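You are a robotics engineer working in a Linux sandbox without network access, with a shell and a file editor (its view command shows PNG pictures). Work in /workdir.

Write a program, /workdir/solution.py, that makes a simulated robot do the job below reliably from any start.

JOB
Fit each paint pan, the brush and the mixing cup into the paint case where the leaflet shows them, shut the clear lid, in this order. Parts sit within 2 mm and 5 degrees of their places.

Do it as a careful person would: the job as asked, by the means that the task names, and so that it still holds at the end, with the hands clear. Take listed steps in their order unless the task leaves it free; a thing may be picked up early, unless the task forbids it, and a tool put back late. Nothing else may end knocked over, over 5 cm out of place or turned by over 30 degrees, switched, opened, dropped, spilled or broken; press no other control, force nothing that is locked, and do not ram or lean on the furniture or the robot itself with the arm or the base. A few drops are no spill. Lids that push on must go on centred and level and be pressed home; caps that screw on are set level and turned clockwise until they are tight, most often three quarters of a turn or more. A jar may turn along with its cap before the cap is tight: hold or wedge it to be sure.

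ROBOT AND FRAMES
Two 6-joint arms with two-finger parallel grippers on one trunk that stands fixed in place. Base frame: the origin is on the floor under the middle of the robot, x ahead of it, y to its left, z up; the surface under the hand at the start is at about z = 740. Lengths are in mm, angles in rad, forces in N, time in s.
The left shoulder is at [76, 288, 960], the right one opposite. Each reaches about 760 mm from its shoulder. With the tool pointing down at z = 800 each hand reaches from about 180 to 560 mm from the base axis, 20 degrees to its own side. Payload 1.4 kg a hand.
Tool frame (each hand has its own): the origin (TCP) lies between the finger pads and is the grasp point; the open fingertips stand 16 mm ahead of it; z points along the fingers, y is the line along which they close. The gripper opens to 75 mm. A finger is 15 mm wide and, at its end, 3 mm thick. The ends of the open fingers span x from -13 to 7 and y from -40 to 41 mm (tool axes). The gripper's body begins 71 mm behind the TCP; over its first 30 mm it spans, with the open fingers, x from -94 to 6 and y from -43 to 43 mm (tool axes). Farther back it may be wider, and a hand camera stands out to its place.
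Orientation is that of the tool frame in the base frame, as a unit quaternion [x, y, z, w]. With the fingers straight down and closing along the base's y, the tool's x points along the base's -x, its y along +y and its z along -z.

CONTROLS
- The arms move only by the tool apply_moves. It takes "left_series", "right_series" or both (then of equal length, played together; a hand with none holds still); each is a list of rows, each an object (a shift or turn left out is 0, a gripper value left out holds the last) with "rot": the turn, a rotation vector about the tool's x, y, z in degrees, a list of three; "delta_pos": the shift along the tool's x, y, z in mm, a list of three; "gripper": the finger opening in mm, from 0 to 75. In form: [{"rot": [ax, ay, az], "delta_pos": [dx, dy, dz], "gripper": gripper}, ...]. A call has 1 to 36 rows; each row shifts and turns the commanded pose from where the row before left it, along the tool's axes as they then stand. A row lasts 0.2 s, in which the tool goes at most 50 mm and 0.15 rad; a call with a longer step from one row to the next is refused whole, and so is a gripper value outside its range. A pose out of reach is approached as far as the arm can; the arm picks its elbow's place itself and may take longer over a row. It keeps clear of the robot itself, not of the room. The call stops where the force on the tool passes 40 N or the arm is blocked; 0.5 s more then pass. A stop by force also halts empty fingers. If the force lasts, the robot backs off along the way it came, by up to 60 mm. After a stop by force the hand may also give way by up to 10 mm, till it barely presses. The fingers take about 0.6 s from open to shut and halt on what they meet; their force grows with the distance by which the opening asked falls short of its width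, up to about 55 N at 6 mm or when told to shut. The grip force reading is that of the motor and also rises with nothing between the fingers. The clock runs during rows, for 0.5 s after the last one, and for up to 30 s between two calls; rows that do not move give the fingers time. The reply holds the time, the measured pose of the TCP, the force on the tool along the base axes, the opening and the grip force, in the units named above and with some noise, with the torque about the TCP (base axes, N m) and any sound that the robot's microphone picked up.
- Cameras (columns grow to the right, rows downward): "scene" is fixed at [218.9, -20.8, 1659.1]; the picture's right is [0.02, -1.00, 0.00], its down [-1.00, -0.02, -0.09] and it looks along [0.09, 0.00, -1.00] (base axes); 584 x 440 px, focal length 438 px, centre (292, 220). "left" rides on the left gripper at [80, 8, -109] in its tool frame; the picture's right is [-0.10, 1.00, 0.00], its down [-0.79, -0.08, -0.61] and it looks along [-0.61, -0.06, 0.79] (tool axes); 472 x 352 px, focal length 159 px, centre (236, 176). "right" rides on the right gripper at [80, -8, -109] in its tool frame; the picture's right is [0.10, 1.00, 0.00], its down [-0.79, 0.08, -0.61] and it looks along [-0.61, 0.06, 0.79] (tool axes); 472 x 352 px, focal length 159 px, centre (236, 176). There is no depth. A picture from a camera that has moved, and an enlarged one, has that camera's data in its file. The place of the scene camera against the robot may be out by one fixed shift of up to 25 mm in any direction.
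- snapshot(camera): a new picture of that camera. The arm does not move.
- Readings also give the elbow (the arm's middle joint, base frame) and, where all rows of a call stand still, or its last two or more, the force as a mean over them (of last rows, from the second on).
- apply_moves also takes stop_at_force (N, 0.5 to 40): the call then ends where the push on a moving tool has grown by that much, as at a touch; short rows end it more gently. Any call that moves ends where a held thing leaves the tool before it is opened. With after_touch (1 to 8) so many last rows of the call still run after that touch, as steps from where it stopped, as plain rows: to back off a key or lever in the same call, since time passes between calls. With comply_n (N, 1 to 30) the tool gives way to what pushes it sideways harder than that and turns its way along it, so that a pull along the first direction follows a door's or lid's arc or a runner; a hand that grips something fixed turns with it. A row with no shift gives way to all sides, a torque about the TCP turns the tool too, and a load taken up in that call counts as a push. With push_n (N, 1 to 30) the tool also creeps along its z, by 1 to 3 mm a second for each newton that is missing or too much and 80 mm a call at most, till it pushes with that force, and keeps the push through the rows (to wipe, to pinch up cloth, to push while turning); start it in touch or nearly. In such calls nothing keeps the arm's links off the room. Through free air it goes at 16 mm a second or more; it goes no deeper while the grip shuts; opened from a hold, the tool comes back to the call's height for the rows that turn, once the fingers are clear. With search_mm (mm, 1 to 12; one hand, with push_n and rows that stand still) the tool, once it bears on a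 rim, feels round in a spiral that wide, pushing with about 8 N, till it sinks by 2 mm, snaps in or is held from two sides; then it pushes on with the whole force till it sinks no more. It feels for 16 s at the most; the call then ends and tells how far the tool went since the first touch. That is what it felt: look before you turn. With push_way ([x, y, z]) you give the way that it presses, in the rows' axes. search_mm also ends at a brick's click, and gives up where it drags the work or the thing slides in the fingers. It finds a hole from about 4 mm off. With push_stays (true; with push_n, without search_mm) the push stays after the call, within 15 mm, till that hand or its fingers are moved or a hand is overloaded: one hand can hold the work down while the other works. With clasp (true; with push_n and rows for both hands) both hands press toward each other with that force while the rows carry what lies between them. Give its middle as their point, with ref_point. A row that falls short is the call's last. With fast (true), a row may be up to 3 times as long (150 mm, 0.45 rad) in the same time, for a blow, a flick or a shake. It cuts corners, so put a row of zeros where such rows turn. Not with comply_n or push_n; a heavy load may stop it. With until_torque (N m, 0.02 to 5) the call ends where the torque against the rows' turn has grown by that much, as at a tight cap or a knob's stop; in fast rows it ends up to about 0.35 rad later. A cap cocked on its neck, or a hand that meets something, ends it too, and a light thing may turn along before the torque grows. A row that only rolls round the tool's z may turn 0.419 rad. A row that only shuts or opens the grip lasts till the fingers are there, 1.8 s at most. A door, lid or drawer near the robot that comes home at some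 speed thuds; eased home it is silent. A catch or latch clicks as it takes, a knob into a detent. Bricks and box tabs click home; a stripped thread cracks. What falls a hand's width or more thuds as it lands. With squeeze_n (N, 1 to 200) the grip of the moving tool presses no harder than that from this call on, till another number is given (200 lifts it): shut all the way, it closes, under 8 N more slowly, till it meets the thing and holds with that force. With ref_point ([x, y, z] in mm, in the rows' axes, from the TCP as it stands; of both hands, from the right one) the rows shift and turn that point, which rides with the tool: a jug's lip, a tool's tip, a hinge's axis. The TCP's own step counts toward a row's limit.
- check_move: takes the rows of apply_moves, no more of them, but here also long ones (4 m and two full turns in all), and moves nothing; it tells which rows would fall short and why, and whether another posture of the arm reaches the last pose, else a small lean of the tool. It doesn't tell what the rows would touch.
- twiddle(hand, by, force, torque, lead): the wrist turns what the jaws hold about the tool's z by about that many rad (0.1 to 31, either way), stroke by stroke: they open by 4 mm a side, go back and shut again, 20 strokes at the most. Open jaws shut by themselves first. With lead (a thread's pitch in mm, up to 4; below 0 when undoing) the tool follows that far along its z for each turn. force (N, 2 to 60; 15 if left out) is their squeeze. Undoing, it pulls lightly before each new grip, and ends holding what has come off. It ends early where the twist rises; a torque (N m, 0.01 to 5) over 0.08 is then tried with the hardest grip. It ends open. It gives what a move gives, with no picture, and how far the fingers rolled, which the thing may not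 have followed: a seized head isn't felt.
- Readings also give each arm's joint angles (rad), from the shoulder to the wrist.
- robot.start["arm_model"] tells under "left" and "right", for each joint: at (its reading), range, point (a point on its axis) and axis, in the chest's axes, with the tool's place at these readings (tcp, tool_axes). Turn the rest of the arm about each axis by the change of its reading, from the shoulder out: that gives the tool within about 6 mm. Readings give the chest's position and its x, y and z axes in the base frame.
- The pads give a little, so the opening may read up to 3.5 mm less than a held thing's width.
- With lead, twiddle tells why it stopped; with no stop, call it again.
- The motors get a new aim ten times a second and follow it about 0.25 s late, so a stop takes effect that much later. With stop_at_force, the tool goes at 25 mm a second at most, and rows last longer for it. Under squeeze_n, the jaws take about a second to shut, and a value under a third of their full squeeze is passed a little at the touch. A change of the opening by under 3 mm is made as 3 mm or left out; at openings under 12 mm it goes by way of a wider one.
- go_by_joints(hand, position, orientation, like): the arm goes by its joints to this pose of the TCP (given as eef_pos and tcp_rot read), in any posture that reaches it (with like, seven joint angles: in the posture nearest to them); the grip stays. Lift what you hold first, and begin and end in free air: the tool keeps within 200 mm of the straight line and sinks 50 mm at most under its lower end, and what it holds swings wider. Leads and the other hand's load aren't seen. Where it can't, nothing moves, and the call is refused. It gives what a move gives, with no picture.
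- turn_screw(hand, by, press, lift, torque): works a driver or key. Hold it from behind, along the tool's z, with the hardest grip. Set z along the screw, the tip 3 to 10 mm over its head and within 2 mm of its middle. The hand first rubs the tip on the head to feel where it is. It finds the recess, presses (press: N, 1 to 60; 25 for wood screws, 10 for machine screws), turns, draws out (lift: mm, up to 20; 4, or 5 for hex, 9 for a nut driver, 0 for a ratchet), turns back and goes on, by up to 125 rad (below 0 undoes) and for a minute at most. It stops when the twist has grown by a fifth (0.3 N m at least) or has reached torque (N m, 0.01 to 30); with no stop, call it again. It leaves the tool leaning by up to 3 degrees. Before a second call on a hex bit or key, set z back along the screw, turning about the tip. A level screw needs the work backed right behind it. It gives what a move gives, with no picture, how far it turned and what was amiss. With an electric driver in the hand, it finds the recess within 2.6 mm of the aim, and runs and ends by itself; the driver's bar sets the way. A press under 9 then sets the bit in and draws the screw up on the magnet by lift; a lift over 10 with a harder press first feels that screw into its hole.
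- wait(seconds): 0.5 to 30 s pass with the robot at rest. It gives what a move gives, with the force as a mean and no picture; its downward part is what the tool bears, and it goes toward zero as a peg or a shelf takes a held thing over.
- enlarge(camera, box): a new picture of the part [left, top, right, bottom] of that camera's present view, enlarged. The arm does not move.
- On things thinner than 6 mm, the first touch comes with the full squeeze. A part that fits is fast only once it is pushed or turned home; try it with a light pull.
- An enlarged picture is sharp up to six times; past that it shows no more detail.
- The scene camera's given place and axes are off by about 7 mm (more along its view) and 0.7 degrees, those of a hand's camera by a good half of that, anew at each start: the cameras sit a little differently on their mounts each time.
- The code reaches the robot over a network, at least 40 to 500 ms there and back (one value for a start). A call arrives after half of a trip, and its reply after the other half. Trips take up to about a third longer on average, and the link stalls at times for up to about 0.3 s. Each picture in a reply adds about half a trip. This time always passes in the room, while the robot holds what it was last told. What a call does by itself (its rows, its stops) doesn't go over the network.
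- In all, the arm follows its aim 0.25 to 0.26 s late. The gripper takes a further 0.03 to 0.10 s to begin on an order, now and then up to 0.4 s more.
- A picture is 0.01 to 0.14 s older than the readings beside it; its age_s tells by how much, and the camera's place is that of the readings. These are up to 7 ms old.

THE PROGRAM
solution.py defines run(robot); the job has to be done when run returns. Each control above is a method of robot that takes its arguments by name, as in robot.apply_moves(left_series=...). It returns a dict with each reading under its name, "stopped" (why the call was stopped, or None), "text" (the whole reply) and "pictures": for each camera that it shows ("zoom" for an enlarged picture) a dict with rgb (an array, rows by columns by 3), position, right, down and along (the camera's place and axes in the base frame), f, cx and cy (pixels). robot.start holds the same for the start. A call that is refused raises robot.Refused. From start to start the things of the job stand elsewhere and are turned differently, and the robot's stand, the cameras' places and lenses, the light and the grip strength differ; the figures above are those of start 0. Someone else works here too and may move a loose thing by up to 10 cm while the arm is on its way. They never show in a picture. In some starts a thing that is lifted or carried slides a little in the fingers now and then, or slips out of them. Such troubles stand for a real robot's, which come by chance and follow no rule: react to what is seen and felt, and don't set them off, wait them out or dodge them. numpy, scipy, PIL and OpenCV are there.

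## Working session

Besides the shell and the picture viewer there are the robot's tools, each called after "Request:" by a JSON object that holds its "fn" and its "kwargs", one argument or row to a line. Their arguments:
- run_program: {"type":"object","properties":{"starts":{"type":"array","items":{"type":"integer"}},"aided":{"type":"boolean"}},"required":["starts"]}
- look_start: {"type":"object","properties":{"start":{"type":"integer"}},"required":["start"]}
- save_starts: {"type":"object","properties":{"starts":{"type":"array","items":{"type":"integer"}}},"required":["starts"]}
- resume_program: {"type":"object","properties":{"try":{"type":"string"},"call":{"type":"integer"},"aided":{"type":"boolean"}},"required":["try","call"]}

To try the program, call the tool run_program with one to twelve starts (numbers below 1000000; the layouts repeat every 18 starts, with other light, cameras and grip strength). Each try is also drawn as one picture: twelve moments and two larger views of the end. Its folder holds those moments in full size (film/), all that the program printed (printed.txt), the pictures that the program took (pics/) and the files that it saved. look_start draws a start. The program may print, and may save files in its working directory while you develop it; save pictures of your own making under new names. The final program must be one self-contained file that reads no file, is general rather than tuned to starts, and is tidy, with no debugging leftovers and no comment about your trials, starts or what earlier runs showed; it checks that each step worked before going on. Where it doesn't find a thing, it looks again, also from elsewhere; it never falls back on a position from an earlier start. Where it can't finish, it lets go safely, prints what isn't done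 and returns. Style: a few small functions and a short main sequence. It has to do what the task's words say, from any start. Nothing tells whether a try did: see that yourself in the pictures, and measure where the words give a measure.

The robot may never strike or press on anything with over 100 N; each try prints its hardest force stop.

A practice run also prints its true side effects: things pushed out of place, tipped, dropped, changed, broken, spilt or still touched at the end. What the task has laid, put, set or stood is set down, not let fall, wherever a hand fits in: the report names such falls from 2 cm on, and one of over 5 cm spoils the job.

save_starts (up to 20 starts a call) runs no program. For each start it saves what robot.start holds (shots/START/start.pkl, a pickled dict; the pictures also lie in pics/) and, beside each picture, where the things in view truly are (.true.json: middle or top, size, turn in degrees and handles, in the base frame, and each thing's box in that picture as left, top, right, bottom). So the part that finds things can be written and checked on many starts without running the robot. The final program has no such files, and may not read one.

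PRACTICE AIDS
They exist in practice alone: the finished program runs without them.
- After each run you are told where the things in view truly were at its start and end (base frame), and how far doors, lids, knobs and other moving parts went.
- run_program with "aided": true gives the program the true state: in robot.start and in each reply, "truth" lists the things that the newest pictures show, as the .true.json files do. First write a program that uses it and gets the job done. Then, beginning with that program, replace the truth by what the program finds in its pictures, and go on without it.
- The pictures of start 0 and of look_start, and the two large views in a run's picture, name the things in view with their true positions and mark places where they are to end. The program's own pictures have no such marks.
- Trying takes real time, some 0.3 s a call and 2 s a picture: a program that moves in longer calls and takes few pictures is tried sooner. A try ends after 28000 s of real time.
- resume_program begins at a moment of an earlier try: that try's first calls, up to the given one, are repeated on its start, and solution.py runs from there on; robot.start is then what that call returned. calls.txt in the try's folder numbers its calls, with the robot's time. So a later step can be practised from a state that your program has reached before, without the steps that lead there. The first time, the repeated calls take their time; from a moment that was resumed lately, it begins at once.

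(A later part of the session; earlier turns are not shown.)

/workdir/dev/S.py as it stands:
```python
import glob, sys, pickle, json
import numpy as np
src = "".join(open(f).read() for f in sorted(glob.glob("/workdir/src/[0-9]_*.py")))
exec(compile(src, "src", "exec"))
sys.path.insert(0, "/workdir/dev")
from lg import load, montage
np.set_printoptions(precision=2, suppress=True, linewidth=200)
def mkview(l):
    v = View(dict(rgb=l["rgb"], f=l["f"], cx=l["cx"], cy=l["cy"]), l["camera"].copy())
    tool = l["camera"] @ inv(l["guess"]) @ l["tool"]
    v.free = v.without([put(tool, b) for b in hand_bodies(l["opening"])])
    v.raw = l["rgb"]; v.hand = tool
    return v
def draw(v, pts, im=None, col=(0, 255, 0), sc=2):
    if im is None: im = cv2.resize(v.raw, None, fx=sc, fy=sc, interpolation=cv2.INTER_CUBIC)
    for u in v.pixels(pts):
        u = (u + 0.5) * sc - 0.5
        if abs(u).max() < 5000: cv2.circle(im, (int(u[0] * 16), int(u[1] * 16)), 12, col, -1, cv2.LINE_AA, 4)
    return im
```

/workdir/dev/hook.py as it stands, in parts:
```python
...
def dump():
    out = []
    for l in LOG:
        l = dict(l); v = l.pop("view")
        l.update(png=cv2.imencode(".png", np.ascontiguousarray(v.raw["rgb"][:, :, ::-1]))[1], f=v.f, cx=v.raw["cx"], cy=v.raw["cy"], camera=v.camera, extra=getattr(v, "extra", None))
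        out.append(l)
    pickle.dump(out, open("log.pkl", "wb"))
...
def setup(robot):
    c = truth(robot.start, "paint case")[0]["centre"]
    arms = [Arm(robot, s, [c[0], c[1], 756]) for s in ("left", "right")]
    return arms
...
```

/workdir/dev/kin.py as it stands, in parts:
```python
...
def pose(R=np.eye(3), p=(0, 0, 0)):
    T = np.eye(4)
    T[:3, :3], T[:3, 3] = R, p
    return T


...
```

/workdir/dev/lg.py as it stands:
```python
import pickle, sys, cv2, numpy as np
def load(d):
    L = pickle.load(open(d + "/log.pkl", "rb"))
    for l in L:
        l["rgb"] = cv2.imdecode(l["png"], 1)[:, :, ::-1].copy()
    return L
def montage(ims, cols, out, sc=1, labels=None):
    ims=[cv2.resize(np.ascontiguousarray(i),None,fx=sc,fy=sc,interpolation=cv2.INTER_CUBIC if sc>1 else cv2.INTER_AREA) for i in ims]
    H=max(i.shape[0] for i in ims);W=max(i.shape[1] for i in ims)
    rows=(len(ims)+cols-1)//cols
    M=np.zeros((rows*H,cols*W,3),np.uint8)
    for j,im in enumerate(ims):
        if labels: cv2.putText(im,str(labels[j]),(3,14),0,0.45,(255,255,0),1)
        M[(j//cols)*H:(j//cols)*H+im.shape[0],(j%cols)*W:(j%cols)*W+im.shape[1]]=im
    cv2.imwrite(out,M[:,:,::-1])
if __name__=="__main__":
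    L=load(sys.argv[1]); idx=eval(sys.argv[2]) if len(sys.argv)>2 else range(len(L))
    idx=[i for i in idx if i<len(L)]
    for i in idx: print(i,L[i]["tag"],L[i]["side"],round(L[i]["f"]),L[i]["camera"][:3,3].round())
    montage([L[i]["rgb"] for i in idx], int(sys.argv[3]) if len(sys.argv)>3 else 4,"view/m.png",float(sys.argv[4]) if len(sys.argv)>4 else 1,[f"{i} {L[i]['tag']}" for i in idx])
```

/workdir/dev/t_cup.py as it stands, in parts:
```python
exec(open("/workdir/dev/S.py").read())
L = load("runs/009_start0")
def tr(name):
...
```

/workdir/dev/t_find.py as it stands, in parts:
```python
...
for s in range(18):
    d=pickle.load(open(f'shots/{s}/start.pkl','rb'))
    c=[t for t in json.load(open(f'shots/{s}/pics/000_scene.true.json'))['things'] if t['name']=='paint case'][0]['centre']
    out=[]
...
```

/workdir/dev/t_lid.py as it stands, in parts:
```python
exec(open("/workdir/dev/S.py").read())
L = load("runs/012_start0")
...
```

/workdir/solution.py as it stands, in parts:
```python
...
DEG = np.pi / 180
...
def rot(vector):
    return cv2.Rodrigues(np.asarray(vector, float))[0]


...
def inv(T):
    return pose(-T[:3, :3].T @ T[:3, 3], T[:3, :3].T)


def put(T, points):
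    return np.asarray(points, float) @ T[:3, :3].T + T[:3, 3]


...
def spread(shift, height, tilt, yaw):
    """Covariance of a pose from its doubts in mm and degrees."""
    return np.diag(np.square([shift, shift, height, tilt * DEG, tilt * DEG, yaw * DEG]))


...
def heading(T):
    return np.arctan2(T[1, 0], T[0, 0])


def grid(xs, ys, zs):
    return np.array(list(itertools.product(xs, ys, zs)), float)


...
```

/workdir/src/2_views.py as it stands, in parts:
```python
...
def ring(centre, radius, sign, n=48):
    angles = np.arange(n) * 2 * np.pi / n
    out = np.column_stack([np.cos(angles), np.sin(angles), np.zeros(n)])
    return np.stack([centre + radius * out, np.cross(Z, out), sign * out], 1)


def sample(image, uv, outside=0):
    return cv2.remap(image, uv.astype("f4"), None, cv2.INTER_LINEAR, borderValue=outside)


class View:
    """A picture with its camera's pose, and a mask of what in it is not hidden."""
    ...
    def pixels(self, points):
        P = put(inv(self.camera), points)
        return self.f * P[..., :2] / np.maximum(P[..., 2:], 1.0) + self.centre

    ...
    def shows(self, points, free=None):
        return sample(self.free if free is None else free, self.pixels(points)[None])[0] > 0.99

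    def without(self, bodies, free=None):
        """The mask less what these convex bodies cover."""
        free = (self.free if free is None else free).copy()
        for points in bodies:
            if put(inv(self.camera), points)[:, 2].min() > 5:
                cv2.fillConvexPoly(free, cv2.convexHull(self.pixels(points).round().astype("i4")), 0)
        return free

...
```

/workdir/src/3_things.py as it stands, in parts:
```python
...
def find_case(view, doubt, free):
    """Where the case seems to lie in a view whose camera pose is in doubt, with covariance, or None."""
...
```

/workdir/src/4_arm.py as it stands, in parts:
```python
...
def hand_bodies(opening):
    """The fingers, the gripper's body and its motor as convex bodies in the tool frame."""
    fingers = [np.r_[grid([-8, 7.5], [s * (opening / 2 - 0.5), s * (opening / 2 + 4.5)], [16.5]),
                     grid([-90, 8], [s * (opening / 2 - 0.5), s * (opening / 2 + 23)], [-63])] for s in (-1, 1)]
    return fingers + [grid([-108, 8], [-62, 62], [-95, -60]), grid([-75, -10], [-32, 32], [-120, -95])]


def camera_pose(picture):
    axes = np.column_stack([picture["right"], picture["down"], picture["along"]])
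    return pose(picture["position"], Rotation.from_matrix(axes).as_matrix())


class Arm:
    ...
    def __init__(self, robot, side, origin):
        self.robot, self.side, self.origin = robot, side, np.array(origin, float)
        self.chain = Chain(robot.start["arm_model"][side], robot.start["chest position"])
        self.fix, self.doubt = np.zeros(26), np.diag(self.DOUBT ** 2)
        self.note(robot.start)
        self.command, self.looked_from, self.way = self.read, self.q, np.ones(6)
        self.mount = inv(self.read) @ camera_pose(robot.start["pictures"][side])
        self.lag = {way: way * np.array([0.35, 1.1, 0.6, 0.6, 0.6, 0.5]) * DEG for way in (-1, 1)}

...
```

View /workdir/view/m.png

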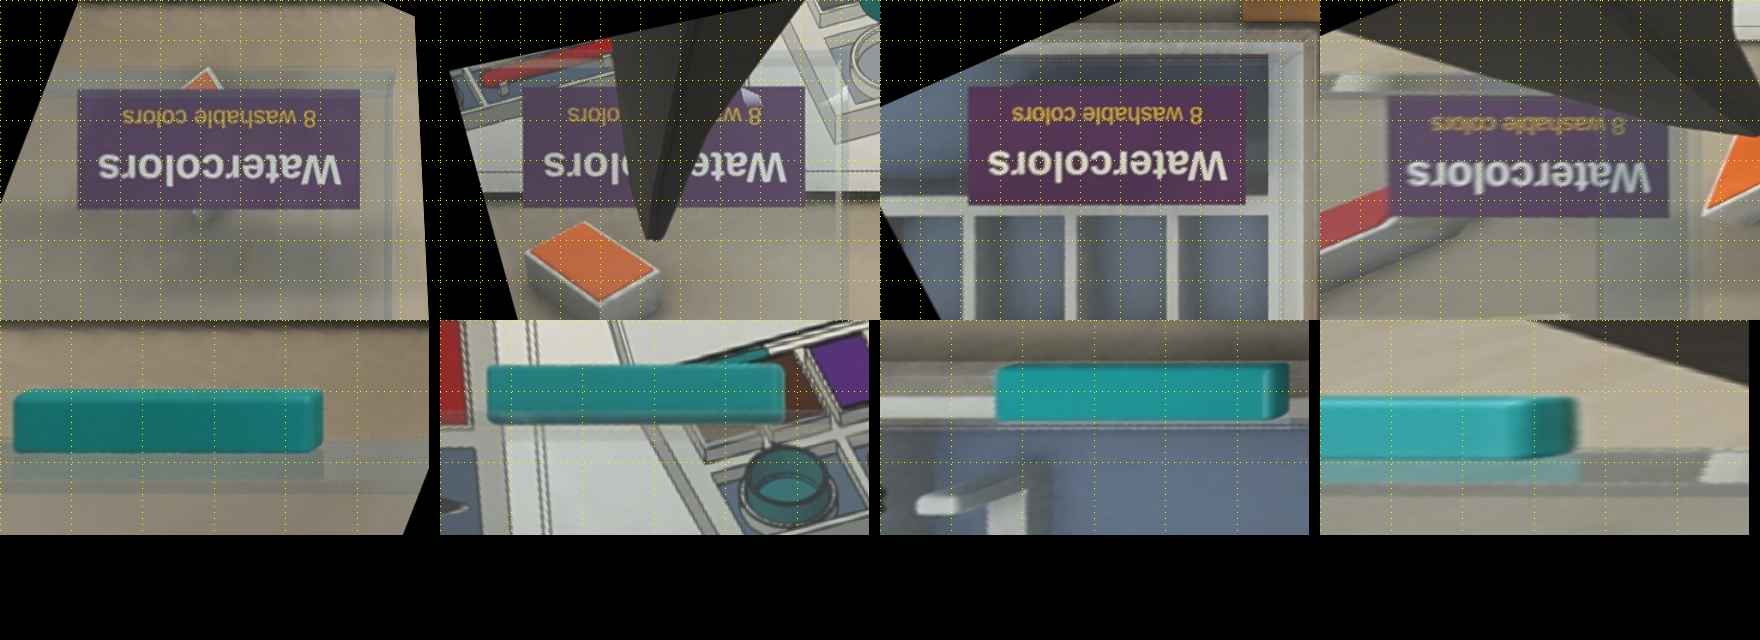

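```bash
cd /workdir; cat > dev/t_rest.py <<'EOF'
exec(open("/workdir/dev/S.py").read())
def rect(v, T, xs, ys, z, s=0.25, g=10):
    gx, gy = np.meshgrid(np.arange(*xs, s), np.arange(*ys, s), indexing="ij")
    r = sample(v.raw, v.pixels(put(T, np.stack([gx, gy, z + 0 * gx], -1))))
    for x in range(xs[0], xs[1], g): r[int((x - xs[0]) / s), ::4] = (255, 255, 0)
    for y in range(ys[0], ys[1], g): r[::4, int((y - ys[0]) / s)] = (255, 255, 0)
    return r
def scene(s):
    st = pickle.load(open(f"shots/{s}/start.pkl", "rb")); p = st["pictures"]["scene"]
    tr = json.load(open(f"shots/{s}/pics/000_scene.true.json"))
    tr = tr if isinstance(tr, list) else [v for v in tr.values() if isinstance(v, list)][0]
    c = [t for t in tr if t["name"] == "paint case"][0]["centre"]; o = np.array([c[0], c[1], 756.])
    v = View(p, pose(-o) @ camera_pose(p)); v.raw = p["rgb"]
    T, _ = find_case(v, spread(25, 15, 2, 2), v.free); v.camera = inv(T) @ v.camera
    return v, o, tr
if __name__ == "__main__":
    L = load("runs/009_start0")
    ims = [rect(mkview(L[i]), np.eye(4), (-170, -90), (-70, 50), -12, 0.3) for i in (5, 7, 12, 3)]
    for s in (1, 3, 5, 8, 9, 12, 14, 15, 16, 17, 11, 2):
        v, o, tr = scene(s); ims.append(rect(v, np.eye(4), (-170, -90), (-70, 50), -12, 0.3))
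    montage(ims, 4, "view/m.png")
    for s in range(18):
        v, o, tr = scene(s); l = [t for t in tr if t["name"] == "leaflet"][0]
        print(s, o, np.array(l["centre"]) - o, l["yaw"], l["size"])
EOF
python dev/t_rest.py
```

```text
0 [415.   0. 756.] [269.   0. 117.] -90.0 [420.0, 193.0, 265.0]
1 [415. -50. 756.] [265.  92. 117.] -91.0 [420.0, 193.0, 265.0]
2 [415. 100. 756.] [269.   0. 117.] -90.0 [420.0, 193.0, 265.0]Traceback (most recent call last):
  File "/workdir/dev/t_rest.py", line 23, in <module>
    v, o, tr = scene(s); l = [t for t in tr if t["name"] == "leaflet"][0]
                             ~~~~~~~~~~~~~~~~~~~~~~~~~~~~~~~~~~~~~~~~~^^^
IndexError: list index out of range
```

View /workdir/view/m.png

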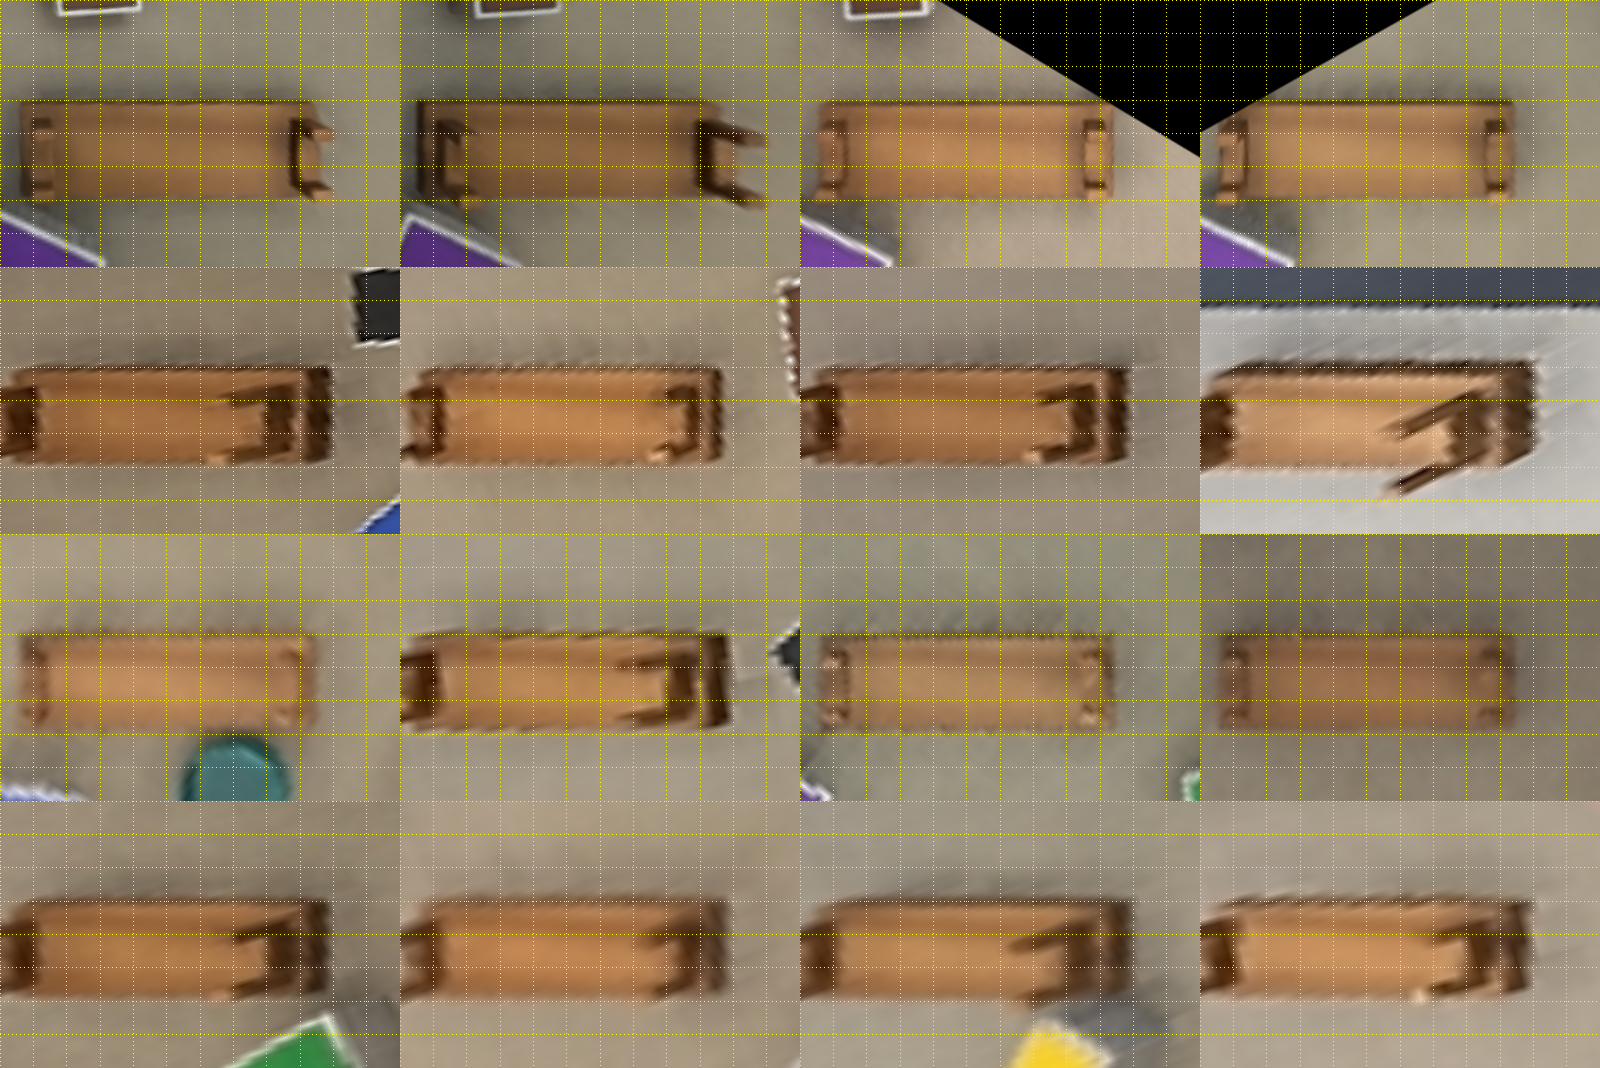

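```bash
cd /workdir; cat >> dev/S.py <<'EOF'
def rect(v, T, xs, ys, z, s=0.25, g=10):
    gx, gy = np.meshgrid(np.arange(*xs, s), np.arange(*ys, s), indexing="ij")
    r = sample(v.raw, v.pixels(put(T, np.stack([gx, gy, z + 0 * gx], -1))))
    if g:
        for x in range(xs[0], xs[1], g): r[int((x - xs[0]) / s), ::4] = (255, 0, 255)
        for y in range(ys[0], ys[1], g): r[::4, int((y - ys[0]) / s)] = (255, 0, 255)
    return r
def alltruth(s):
    out = {}
    for c in ("scene", "left", "right"):
        tr = json.load(open(f"/workdir/shots/{s}/pics/000_{c}.true.json"))
        tr = tr if isinstance(tr, list) else [v for v in tr.values() if isinstance(v, list)][0]
        for t in tr: out[t["name"]] = t
    c = out["paint case"]["centre"]; o = np.array([c[0], c[1], 756.])
    P = {}
    for n, t in out.items():
        if "yaw" in t: P[n.replace(" paint pan", "").replace("paint ", "").replace("mixing ", "")] = pose([t["centre"][0] - o[0], t["centre"][1] - o[1], -16], rot(Z * t["yaw"] * DEG))
    return o, P
def scene(s):
    st = pickle.load(open(f"/workdir/shots/{s}/start.pkl", "rb")); p = st["pictures"]["scene"]
    o, P = alltruth(s)
    v = View(p, pose(-o) @ camera_pose(p)); v.raw = p["rgb"]
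    T, _ = find_case(v, spread(25, 15, 2, 2), v.free); v.camera = inv(T) @ v.camera
    return v, o, P
EOF
cat > dev/t_leaf.py <<'EOF'
exec(open("/workdir/dev/S.py").read())
ims = []
for s in range(18):
    o, P = alltruth(s)
    print(s, o, len(P), (P["leaflet"][:2, 3], round(heading(P["leaflet"]) / DEG)) if "leaflet" in P else None)
for s in (2, 8, 9, 11, 13, 16):
    v, o, P = scene(s)
    if "leaflet" not in P: continue
    T = P["leaflet"] @ pose(R=rot(Z * np.pi / 2)) @ pose([-96, 0, 0], rot(-Y * 62 * DEG)) @ pose(R=rot(Z * np.pi))
    ims.append(rect(v, T, (-320, 20), (-230, 230), 0, 0.75, 20))
montage(ims, 3, "view/m.png")
EOF
python dev/t_leaf.py
```

```text
0 [415.   0. 756.] 12 (array([269.,   0.]), -90)
1 [415. -50. 756.] 12 (array([265.,  92.]), -91)
2 [415. 100. 756.] 12 (array([269.,   0.]), -90)
3 [465. 100. 756.] 11 None
4 [465.   0. 756.] 12 (array([252.,  42.]), -93)
5 [465.   0. 756.] 11 None
6 [515. 100. 756.] 12 (array([235.,  21.]), -88)
7 [465. 100. 756.] 11 None
8 [415.  50. 756.] 12 (array([231.,  49.]), -91)
9 [465.  50. 756.] 12 (array([200., -20.]), -99)
10 [465.  50. 756.] 12 (array([255.,  -8.]), -93)
11 [415. -50. 756.] 12 (array([269.,   0.]), -90)
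12 [465. 100. 756.] 12 (array([241.,  79.]), -97)
13 [415.   0. 756.] 11 None
14 [415. 100. 756.] 12 (array([ 206., -129.]), -101)
15 [465. 100. 756.] 12 (array([245., -16.]), -89)
16 [465.   0. 756.] 11 None
17 [565. 100. 756.] 11 None
```

View /workdir/view/m.png

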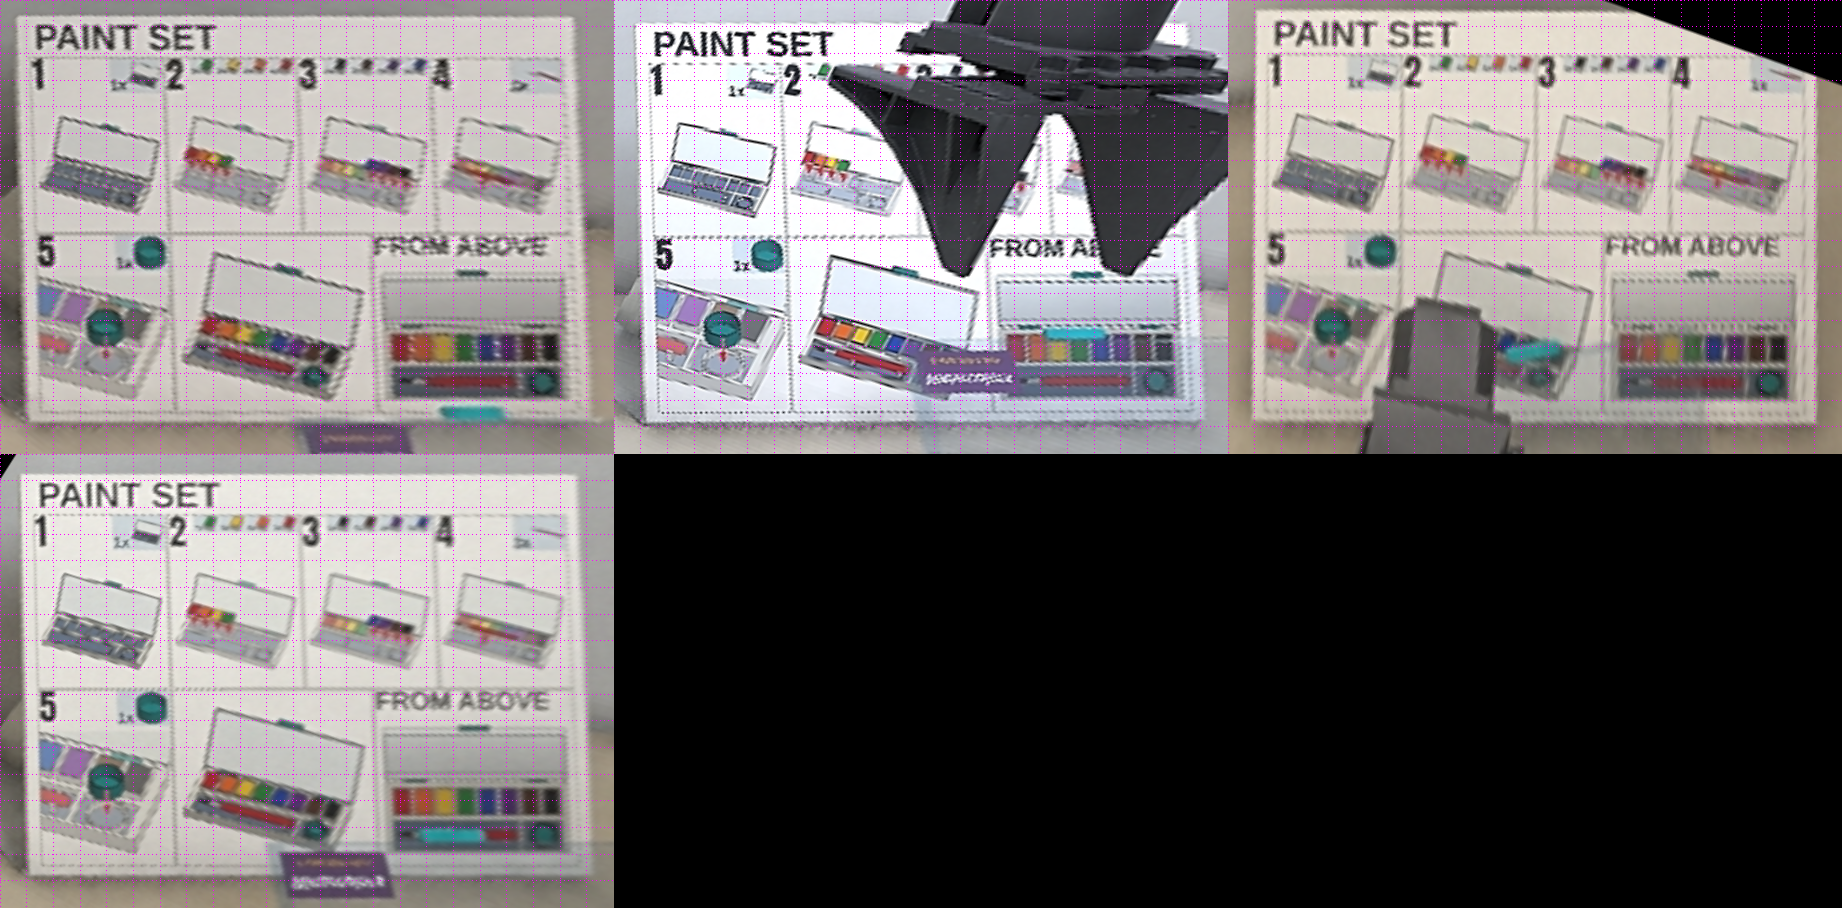

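```bash
cd /workdir; cat >> dev/S.py <<'EOF'
def startview(s, cam):
    st = pickle.load(open(f"/workdir/shots/{s}/start.pkl", "rb")); p = st["pictures"][cam]
    o, P = alltruth(s)
    v = View(p, pose(-o) @ camera_pose(p)); v.raw = p["rgb"]
    if cam != "scene":
        tool = pose(-o) @ pose(st[cam + "_eef_pos"], Rotation.from_quat(st[cam + "_tcp_rot"]).as_matrix())
        v.free = v.without([put(tool, b) for b in hand_bodies(75)])
    T, _ = find_case(v, spread(25, 15, 2.5, 3), v.free); v.camera = inv(T) @ v.camera
    return v, o, P
def startviews():
    import os
    f = "/workdir/dev/sv.pkl"
    if not os.path.exists(f):
        out = []
        for s in range(18):
            for cam in ("scene", "left", "right"):
                v, o, P = startview(s, cam)
                out.append((s, cam, v.raw, v.f, v.centre, v.camera, v.free.astype("u1"), o, P))
        pickle.dump(out, open(f, "wb"))
    for s, cam, raw, f, c, T, free, o, P in pickle.load(open(f, "rb")):
        v = View(dict(rgb=raw, f=f, cx=c[0] + .5, cy=c[1] + .5), T); v.raw = raw; v.free = free.astype("f4")
        yield s, cam, v, o, P
EOF
cat > dev/t_col.py <<'EOF'
exec(open("/workdir/dev/S.py").read())
names = "red orange yellow green blue purple brown black".split()
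C = {n: [] for n in names}; tab = []
for s, cam, v, o, P in startviews():
    for n in names:
        if n not in P: continue
        pts = put(P[n], grid([-5, 0, 5], [-9, 0, 9], [15]))
        if not v.shows(pts).all(): continue
        c = np.median(sample(v.rgb, v.pixels(pts)[None])[0], 0)
        t = np.median(sample(v.rgb, v.pixels(put(P[n], ring(np.zeros(3), 45, 1)[:, 0]))[None])[0], 0)
        C[n].append(np.r_[c, t])
for n in names:
    a = np.array(C[n]); r = a[:, :3] / a[:, 3:].mean(1, keepdims=True)
    print(n, len(a), np.median(a, 0).round(), np.percentile(r, [15, 50, 85], 0).ravel())
L = load("runs/009_start0")
montage([rect(mkview(L[i]), np.eye(4), (-80, 80), (-150, 150), -10, 0.33) for i in (3, 12, 4, 13)], 2, "view/m.png")
EOF
time python dev/t_col.py
```

```text
red 45 [180.  58.  58. 150. 142. 121.] [1.19 0.37 0.35 1.29 0.42 0.4  1.36 0.48 0.48]
orange 44 [230. 121.  56. 167. 154. 132.] [1.42 0.78 0.32 1.5  0.81 0.38 1.54 0.82 0.44]
yellow 50 [224. 188.  51. 153. 141. 122.] [1.37 1.27 0.29 1.58 1.34 0.37 1.67 1.38 0.55]
green 44 [ 65. 150.  81. 165. 154. 132.] [0.39 0.96 0.5  0.43 0.99 0.54 0.59 1.09 0.62]
blue 46 [ 61.  91. 178. 163. 151. 130.] [0.36 0.58 1.11 0.42 0.61 1.22 0.46 0.66 1.29]
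purple 51 [102.  64. 140. 149. 137. 120.] [0.71 0.44 0.93 0.76 0.47 0.99 0.81 0.54 1.12]
brown 49 [103.  73.  58. 161. 149. 128.] [0.67 0.47 0.36 0.7  0.5  0.39 0.76 0.55 0.44]
black 47 [ 58.  57.  58. 163. 152. 131.] [0.35 0.35 0.33 0.39 0.38 0.39 0.44 0.44 0.43]
real	0m8.187s
user	0m6.445s
sys	0m1.303s
```

View /workdir/view/m.png

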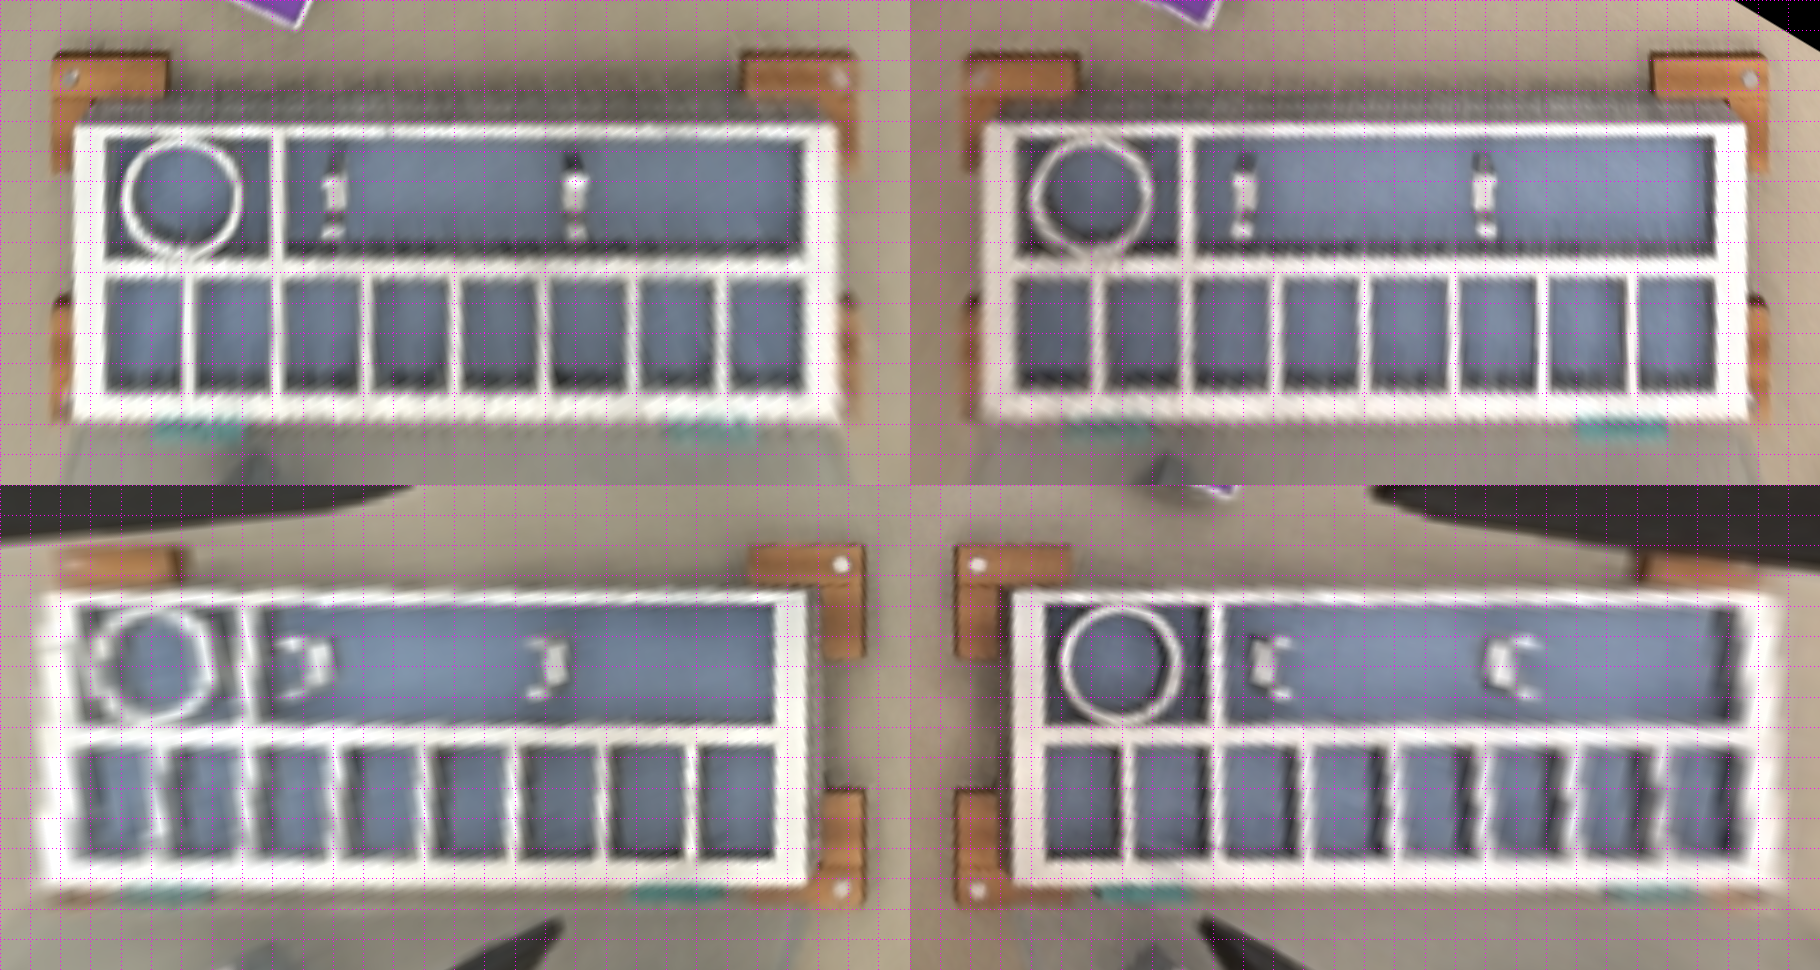

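```bash
cd /workdir; cat > dev/t_leaf.py <<'EOF'
exec(open("/workdir/dev/S.py").read())
acc = []
for s, cam, v, o, P in startviews():
    if cam != "scene" or s not in (1, 2, 4, 6, 10, 11, 12, 15, 8, 9): continue
    T = P["leaflet"] @ pose(R=rot(Z * np.pi / 2)) @ pose([-96, 0, 0], rot(-Y * 63 * DEG)) @ pose(R=rot(Z * np.pi))
    r = rect(v, T, (-320, 20), (-230, 230), 0, 0.3, 0).astype("f4")
    r[r.sum(2) == 0] = np.nan
    acc.append(r / np.nanpercentile(r, 85) * 230)
m = np.nan_to_num(np.nanmedian(acc, 0)).clip(0, 255).astype("u1")
for x in range(-320, 20, 20):
    m[int((x + 320) / .3), ::4] = (255, 0, 255); cv2.putText(m, str(-x), (0, int((x + 320) / .3)), 0, .5, (255, 255, 0))
for y in range(-220, 230, 20):
    m[::4, int((y + 230) / .3)] = (255, 0, 255); cv2.putText(m, str(-y), (int((y + 230) / .3), 1125), 0, .5, (255, 255, 0))
montage([m], 1, "view/m.png")
EOF
python dev/t_leaf.py 2>/dev/null
```

```text
(no output)
```

View /workdir/view/m.png

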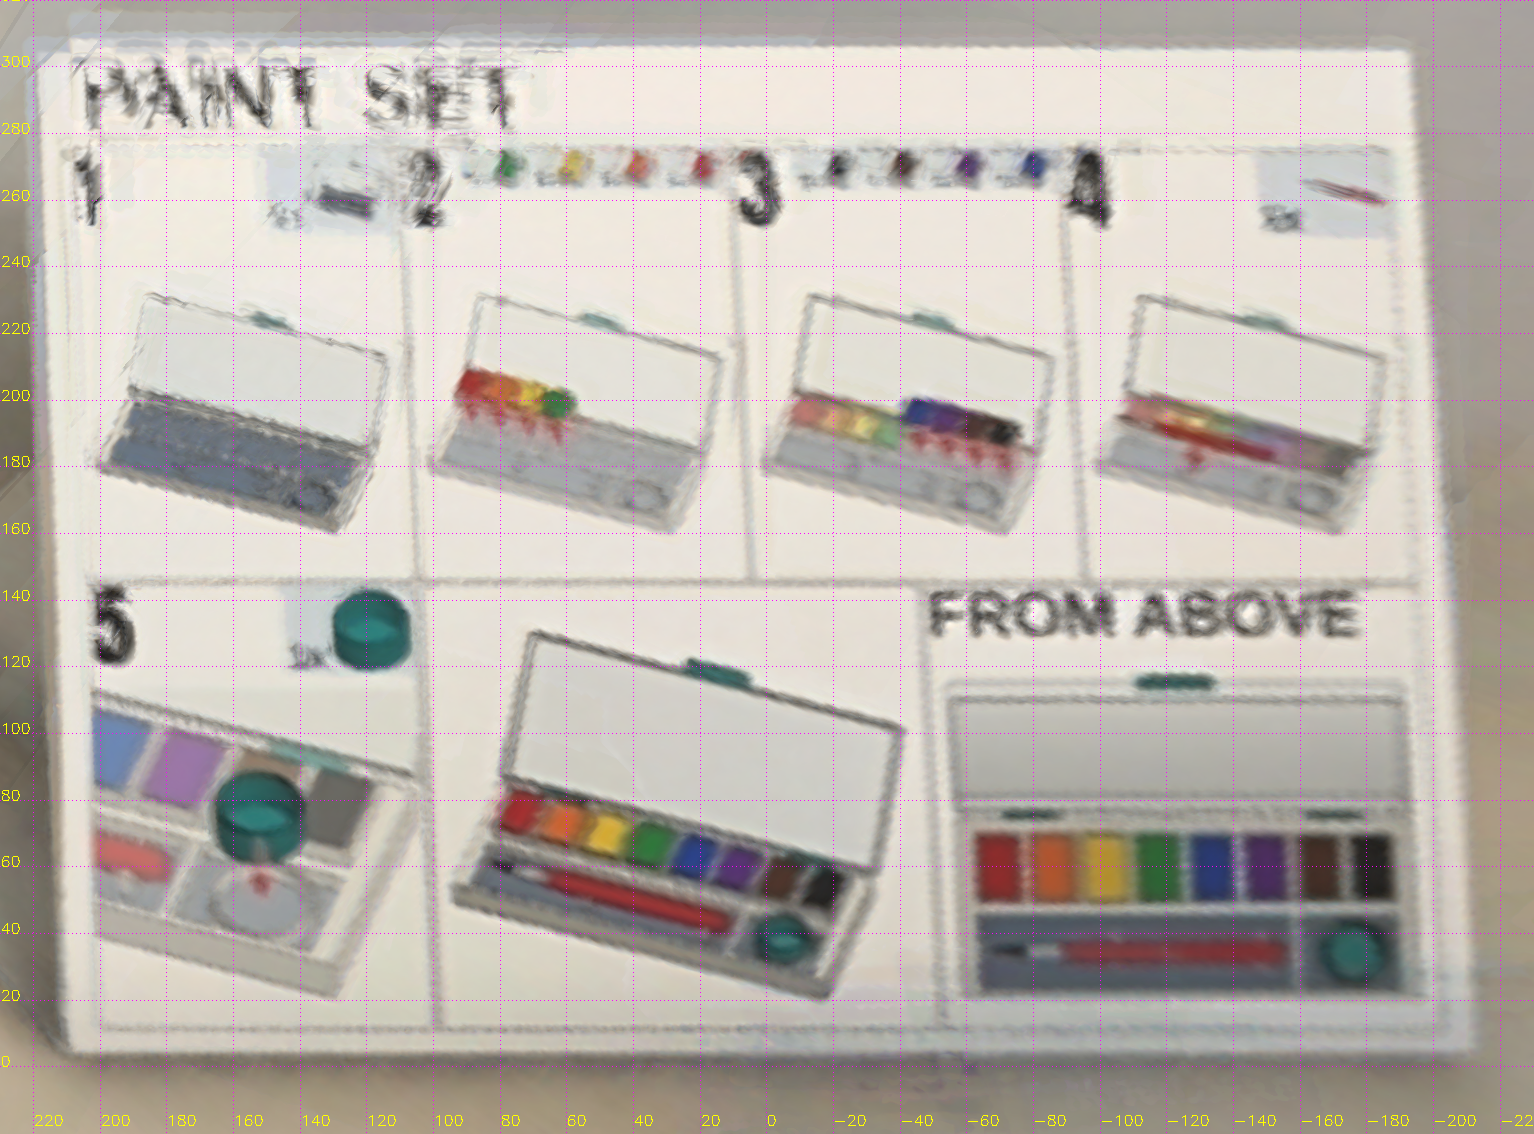

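```bash
cd /workdir; sed -i 's/pose(\[-96, 0, 0\], rot(-Y \* 63 \* DEG))/pose([-96, 0, 0], rot(-Y * 60 * DEG))/' dev/t_leaf.py; python dev/t_leaf.py 2>/dev/null
```

```text
(no output)
```

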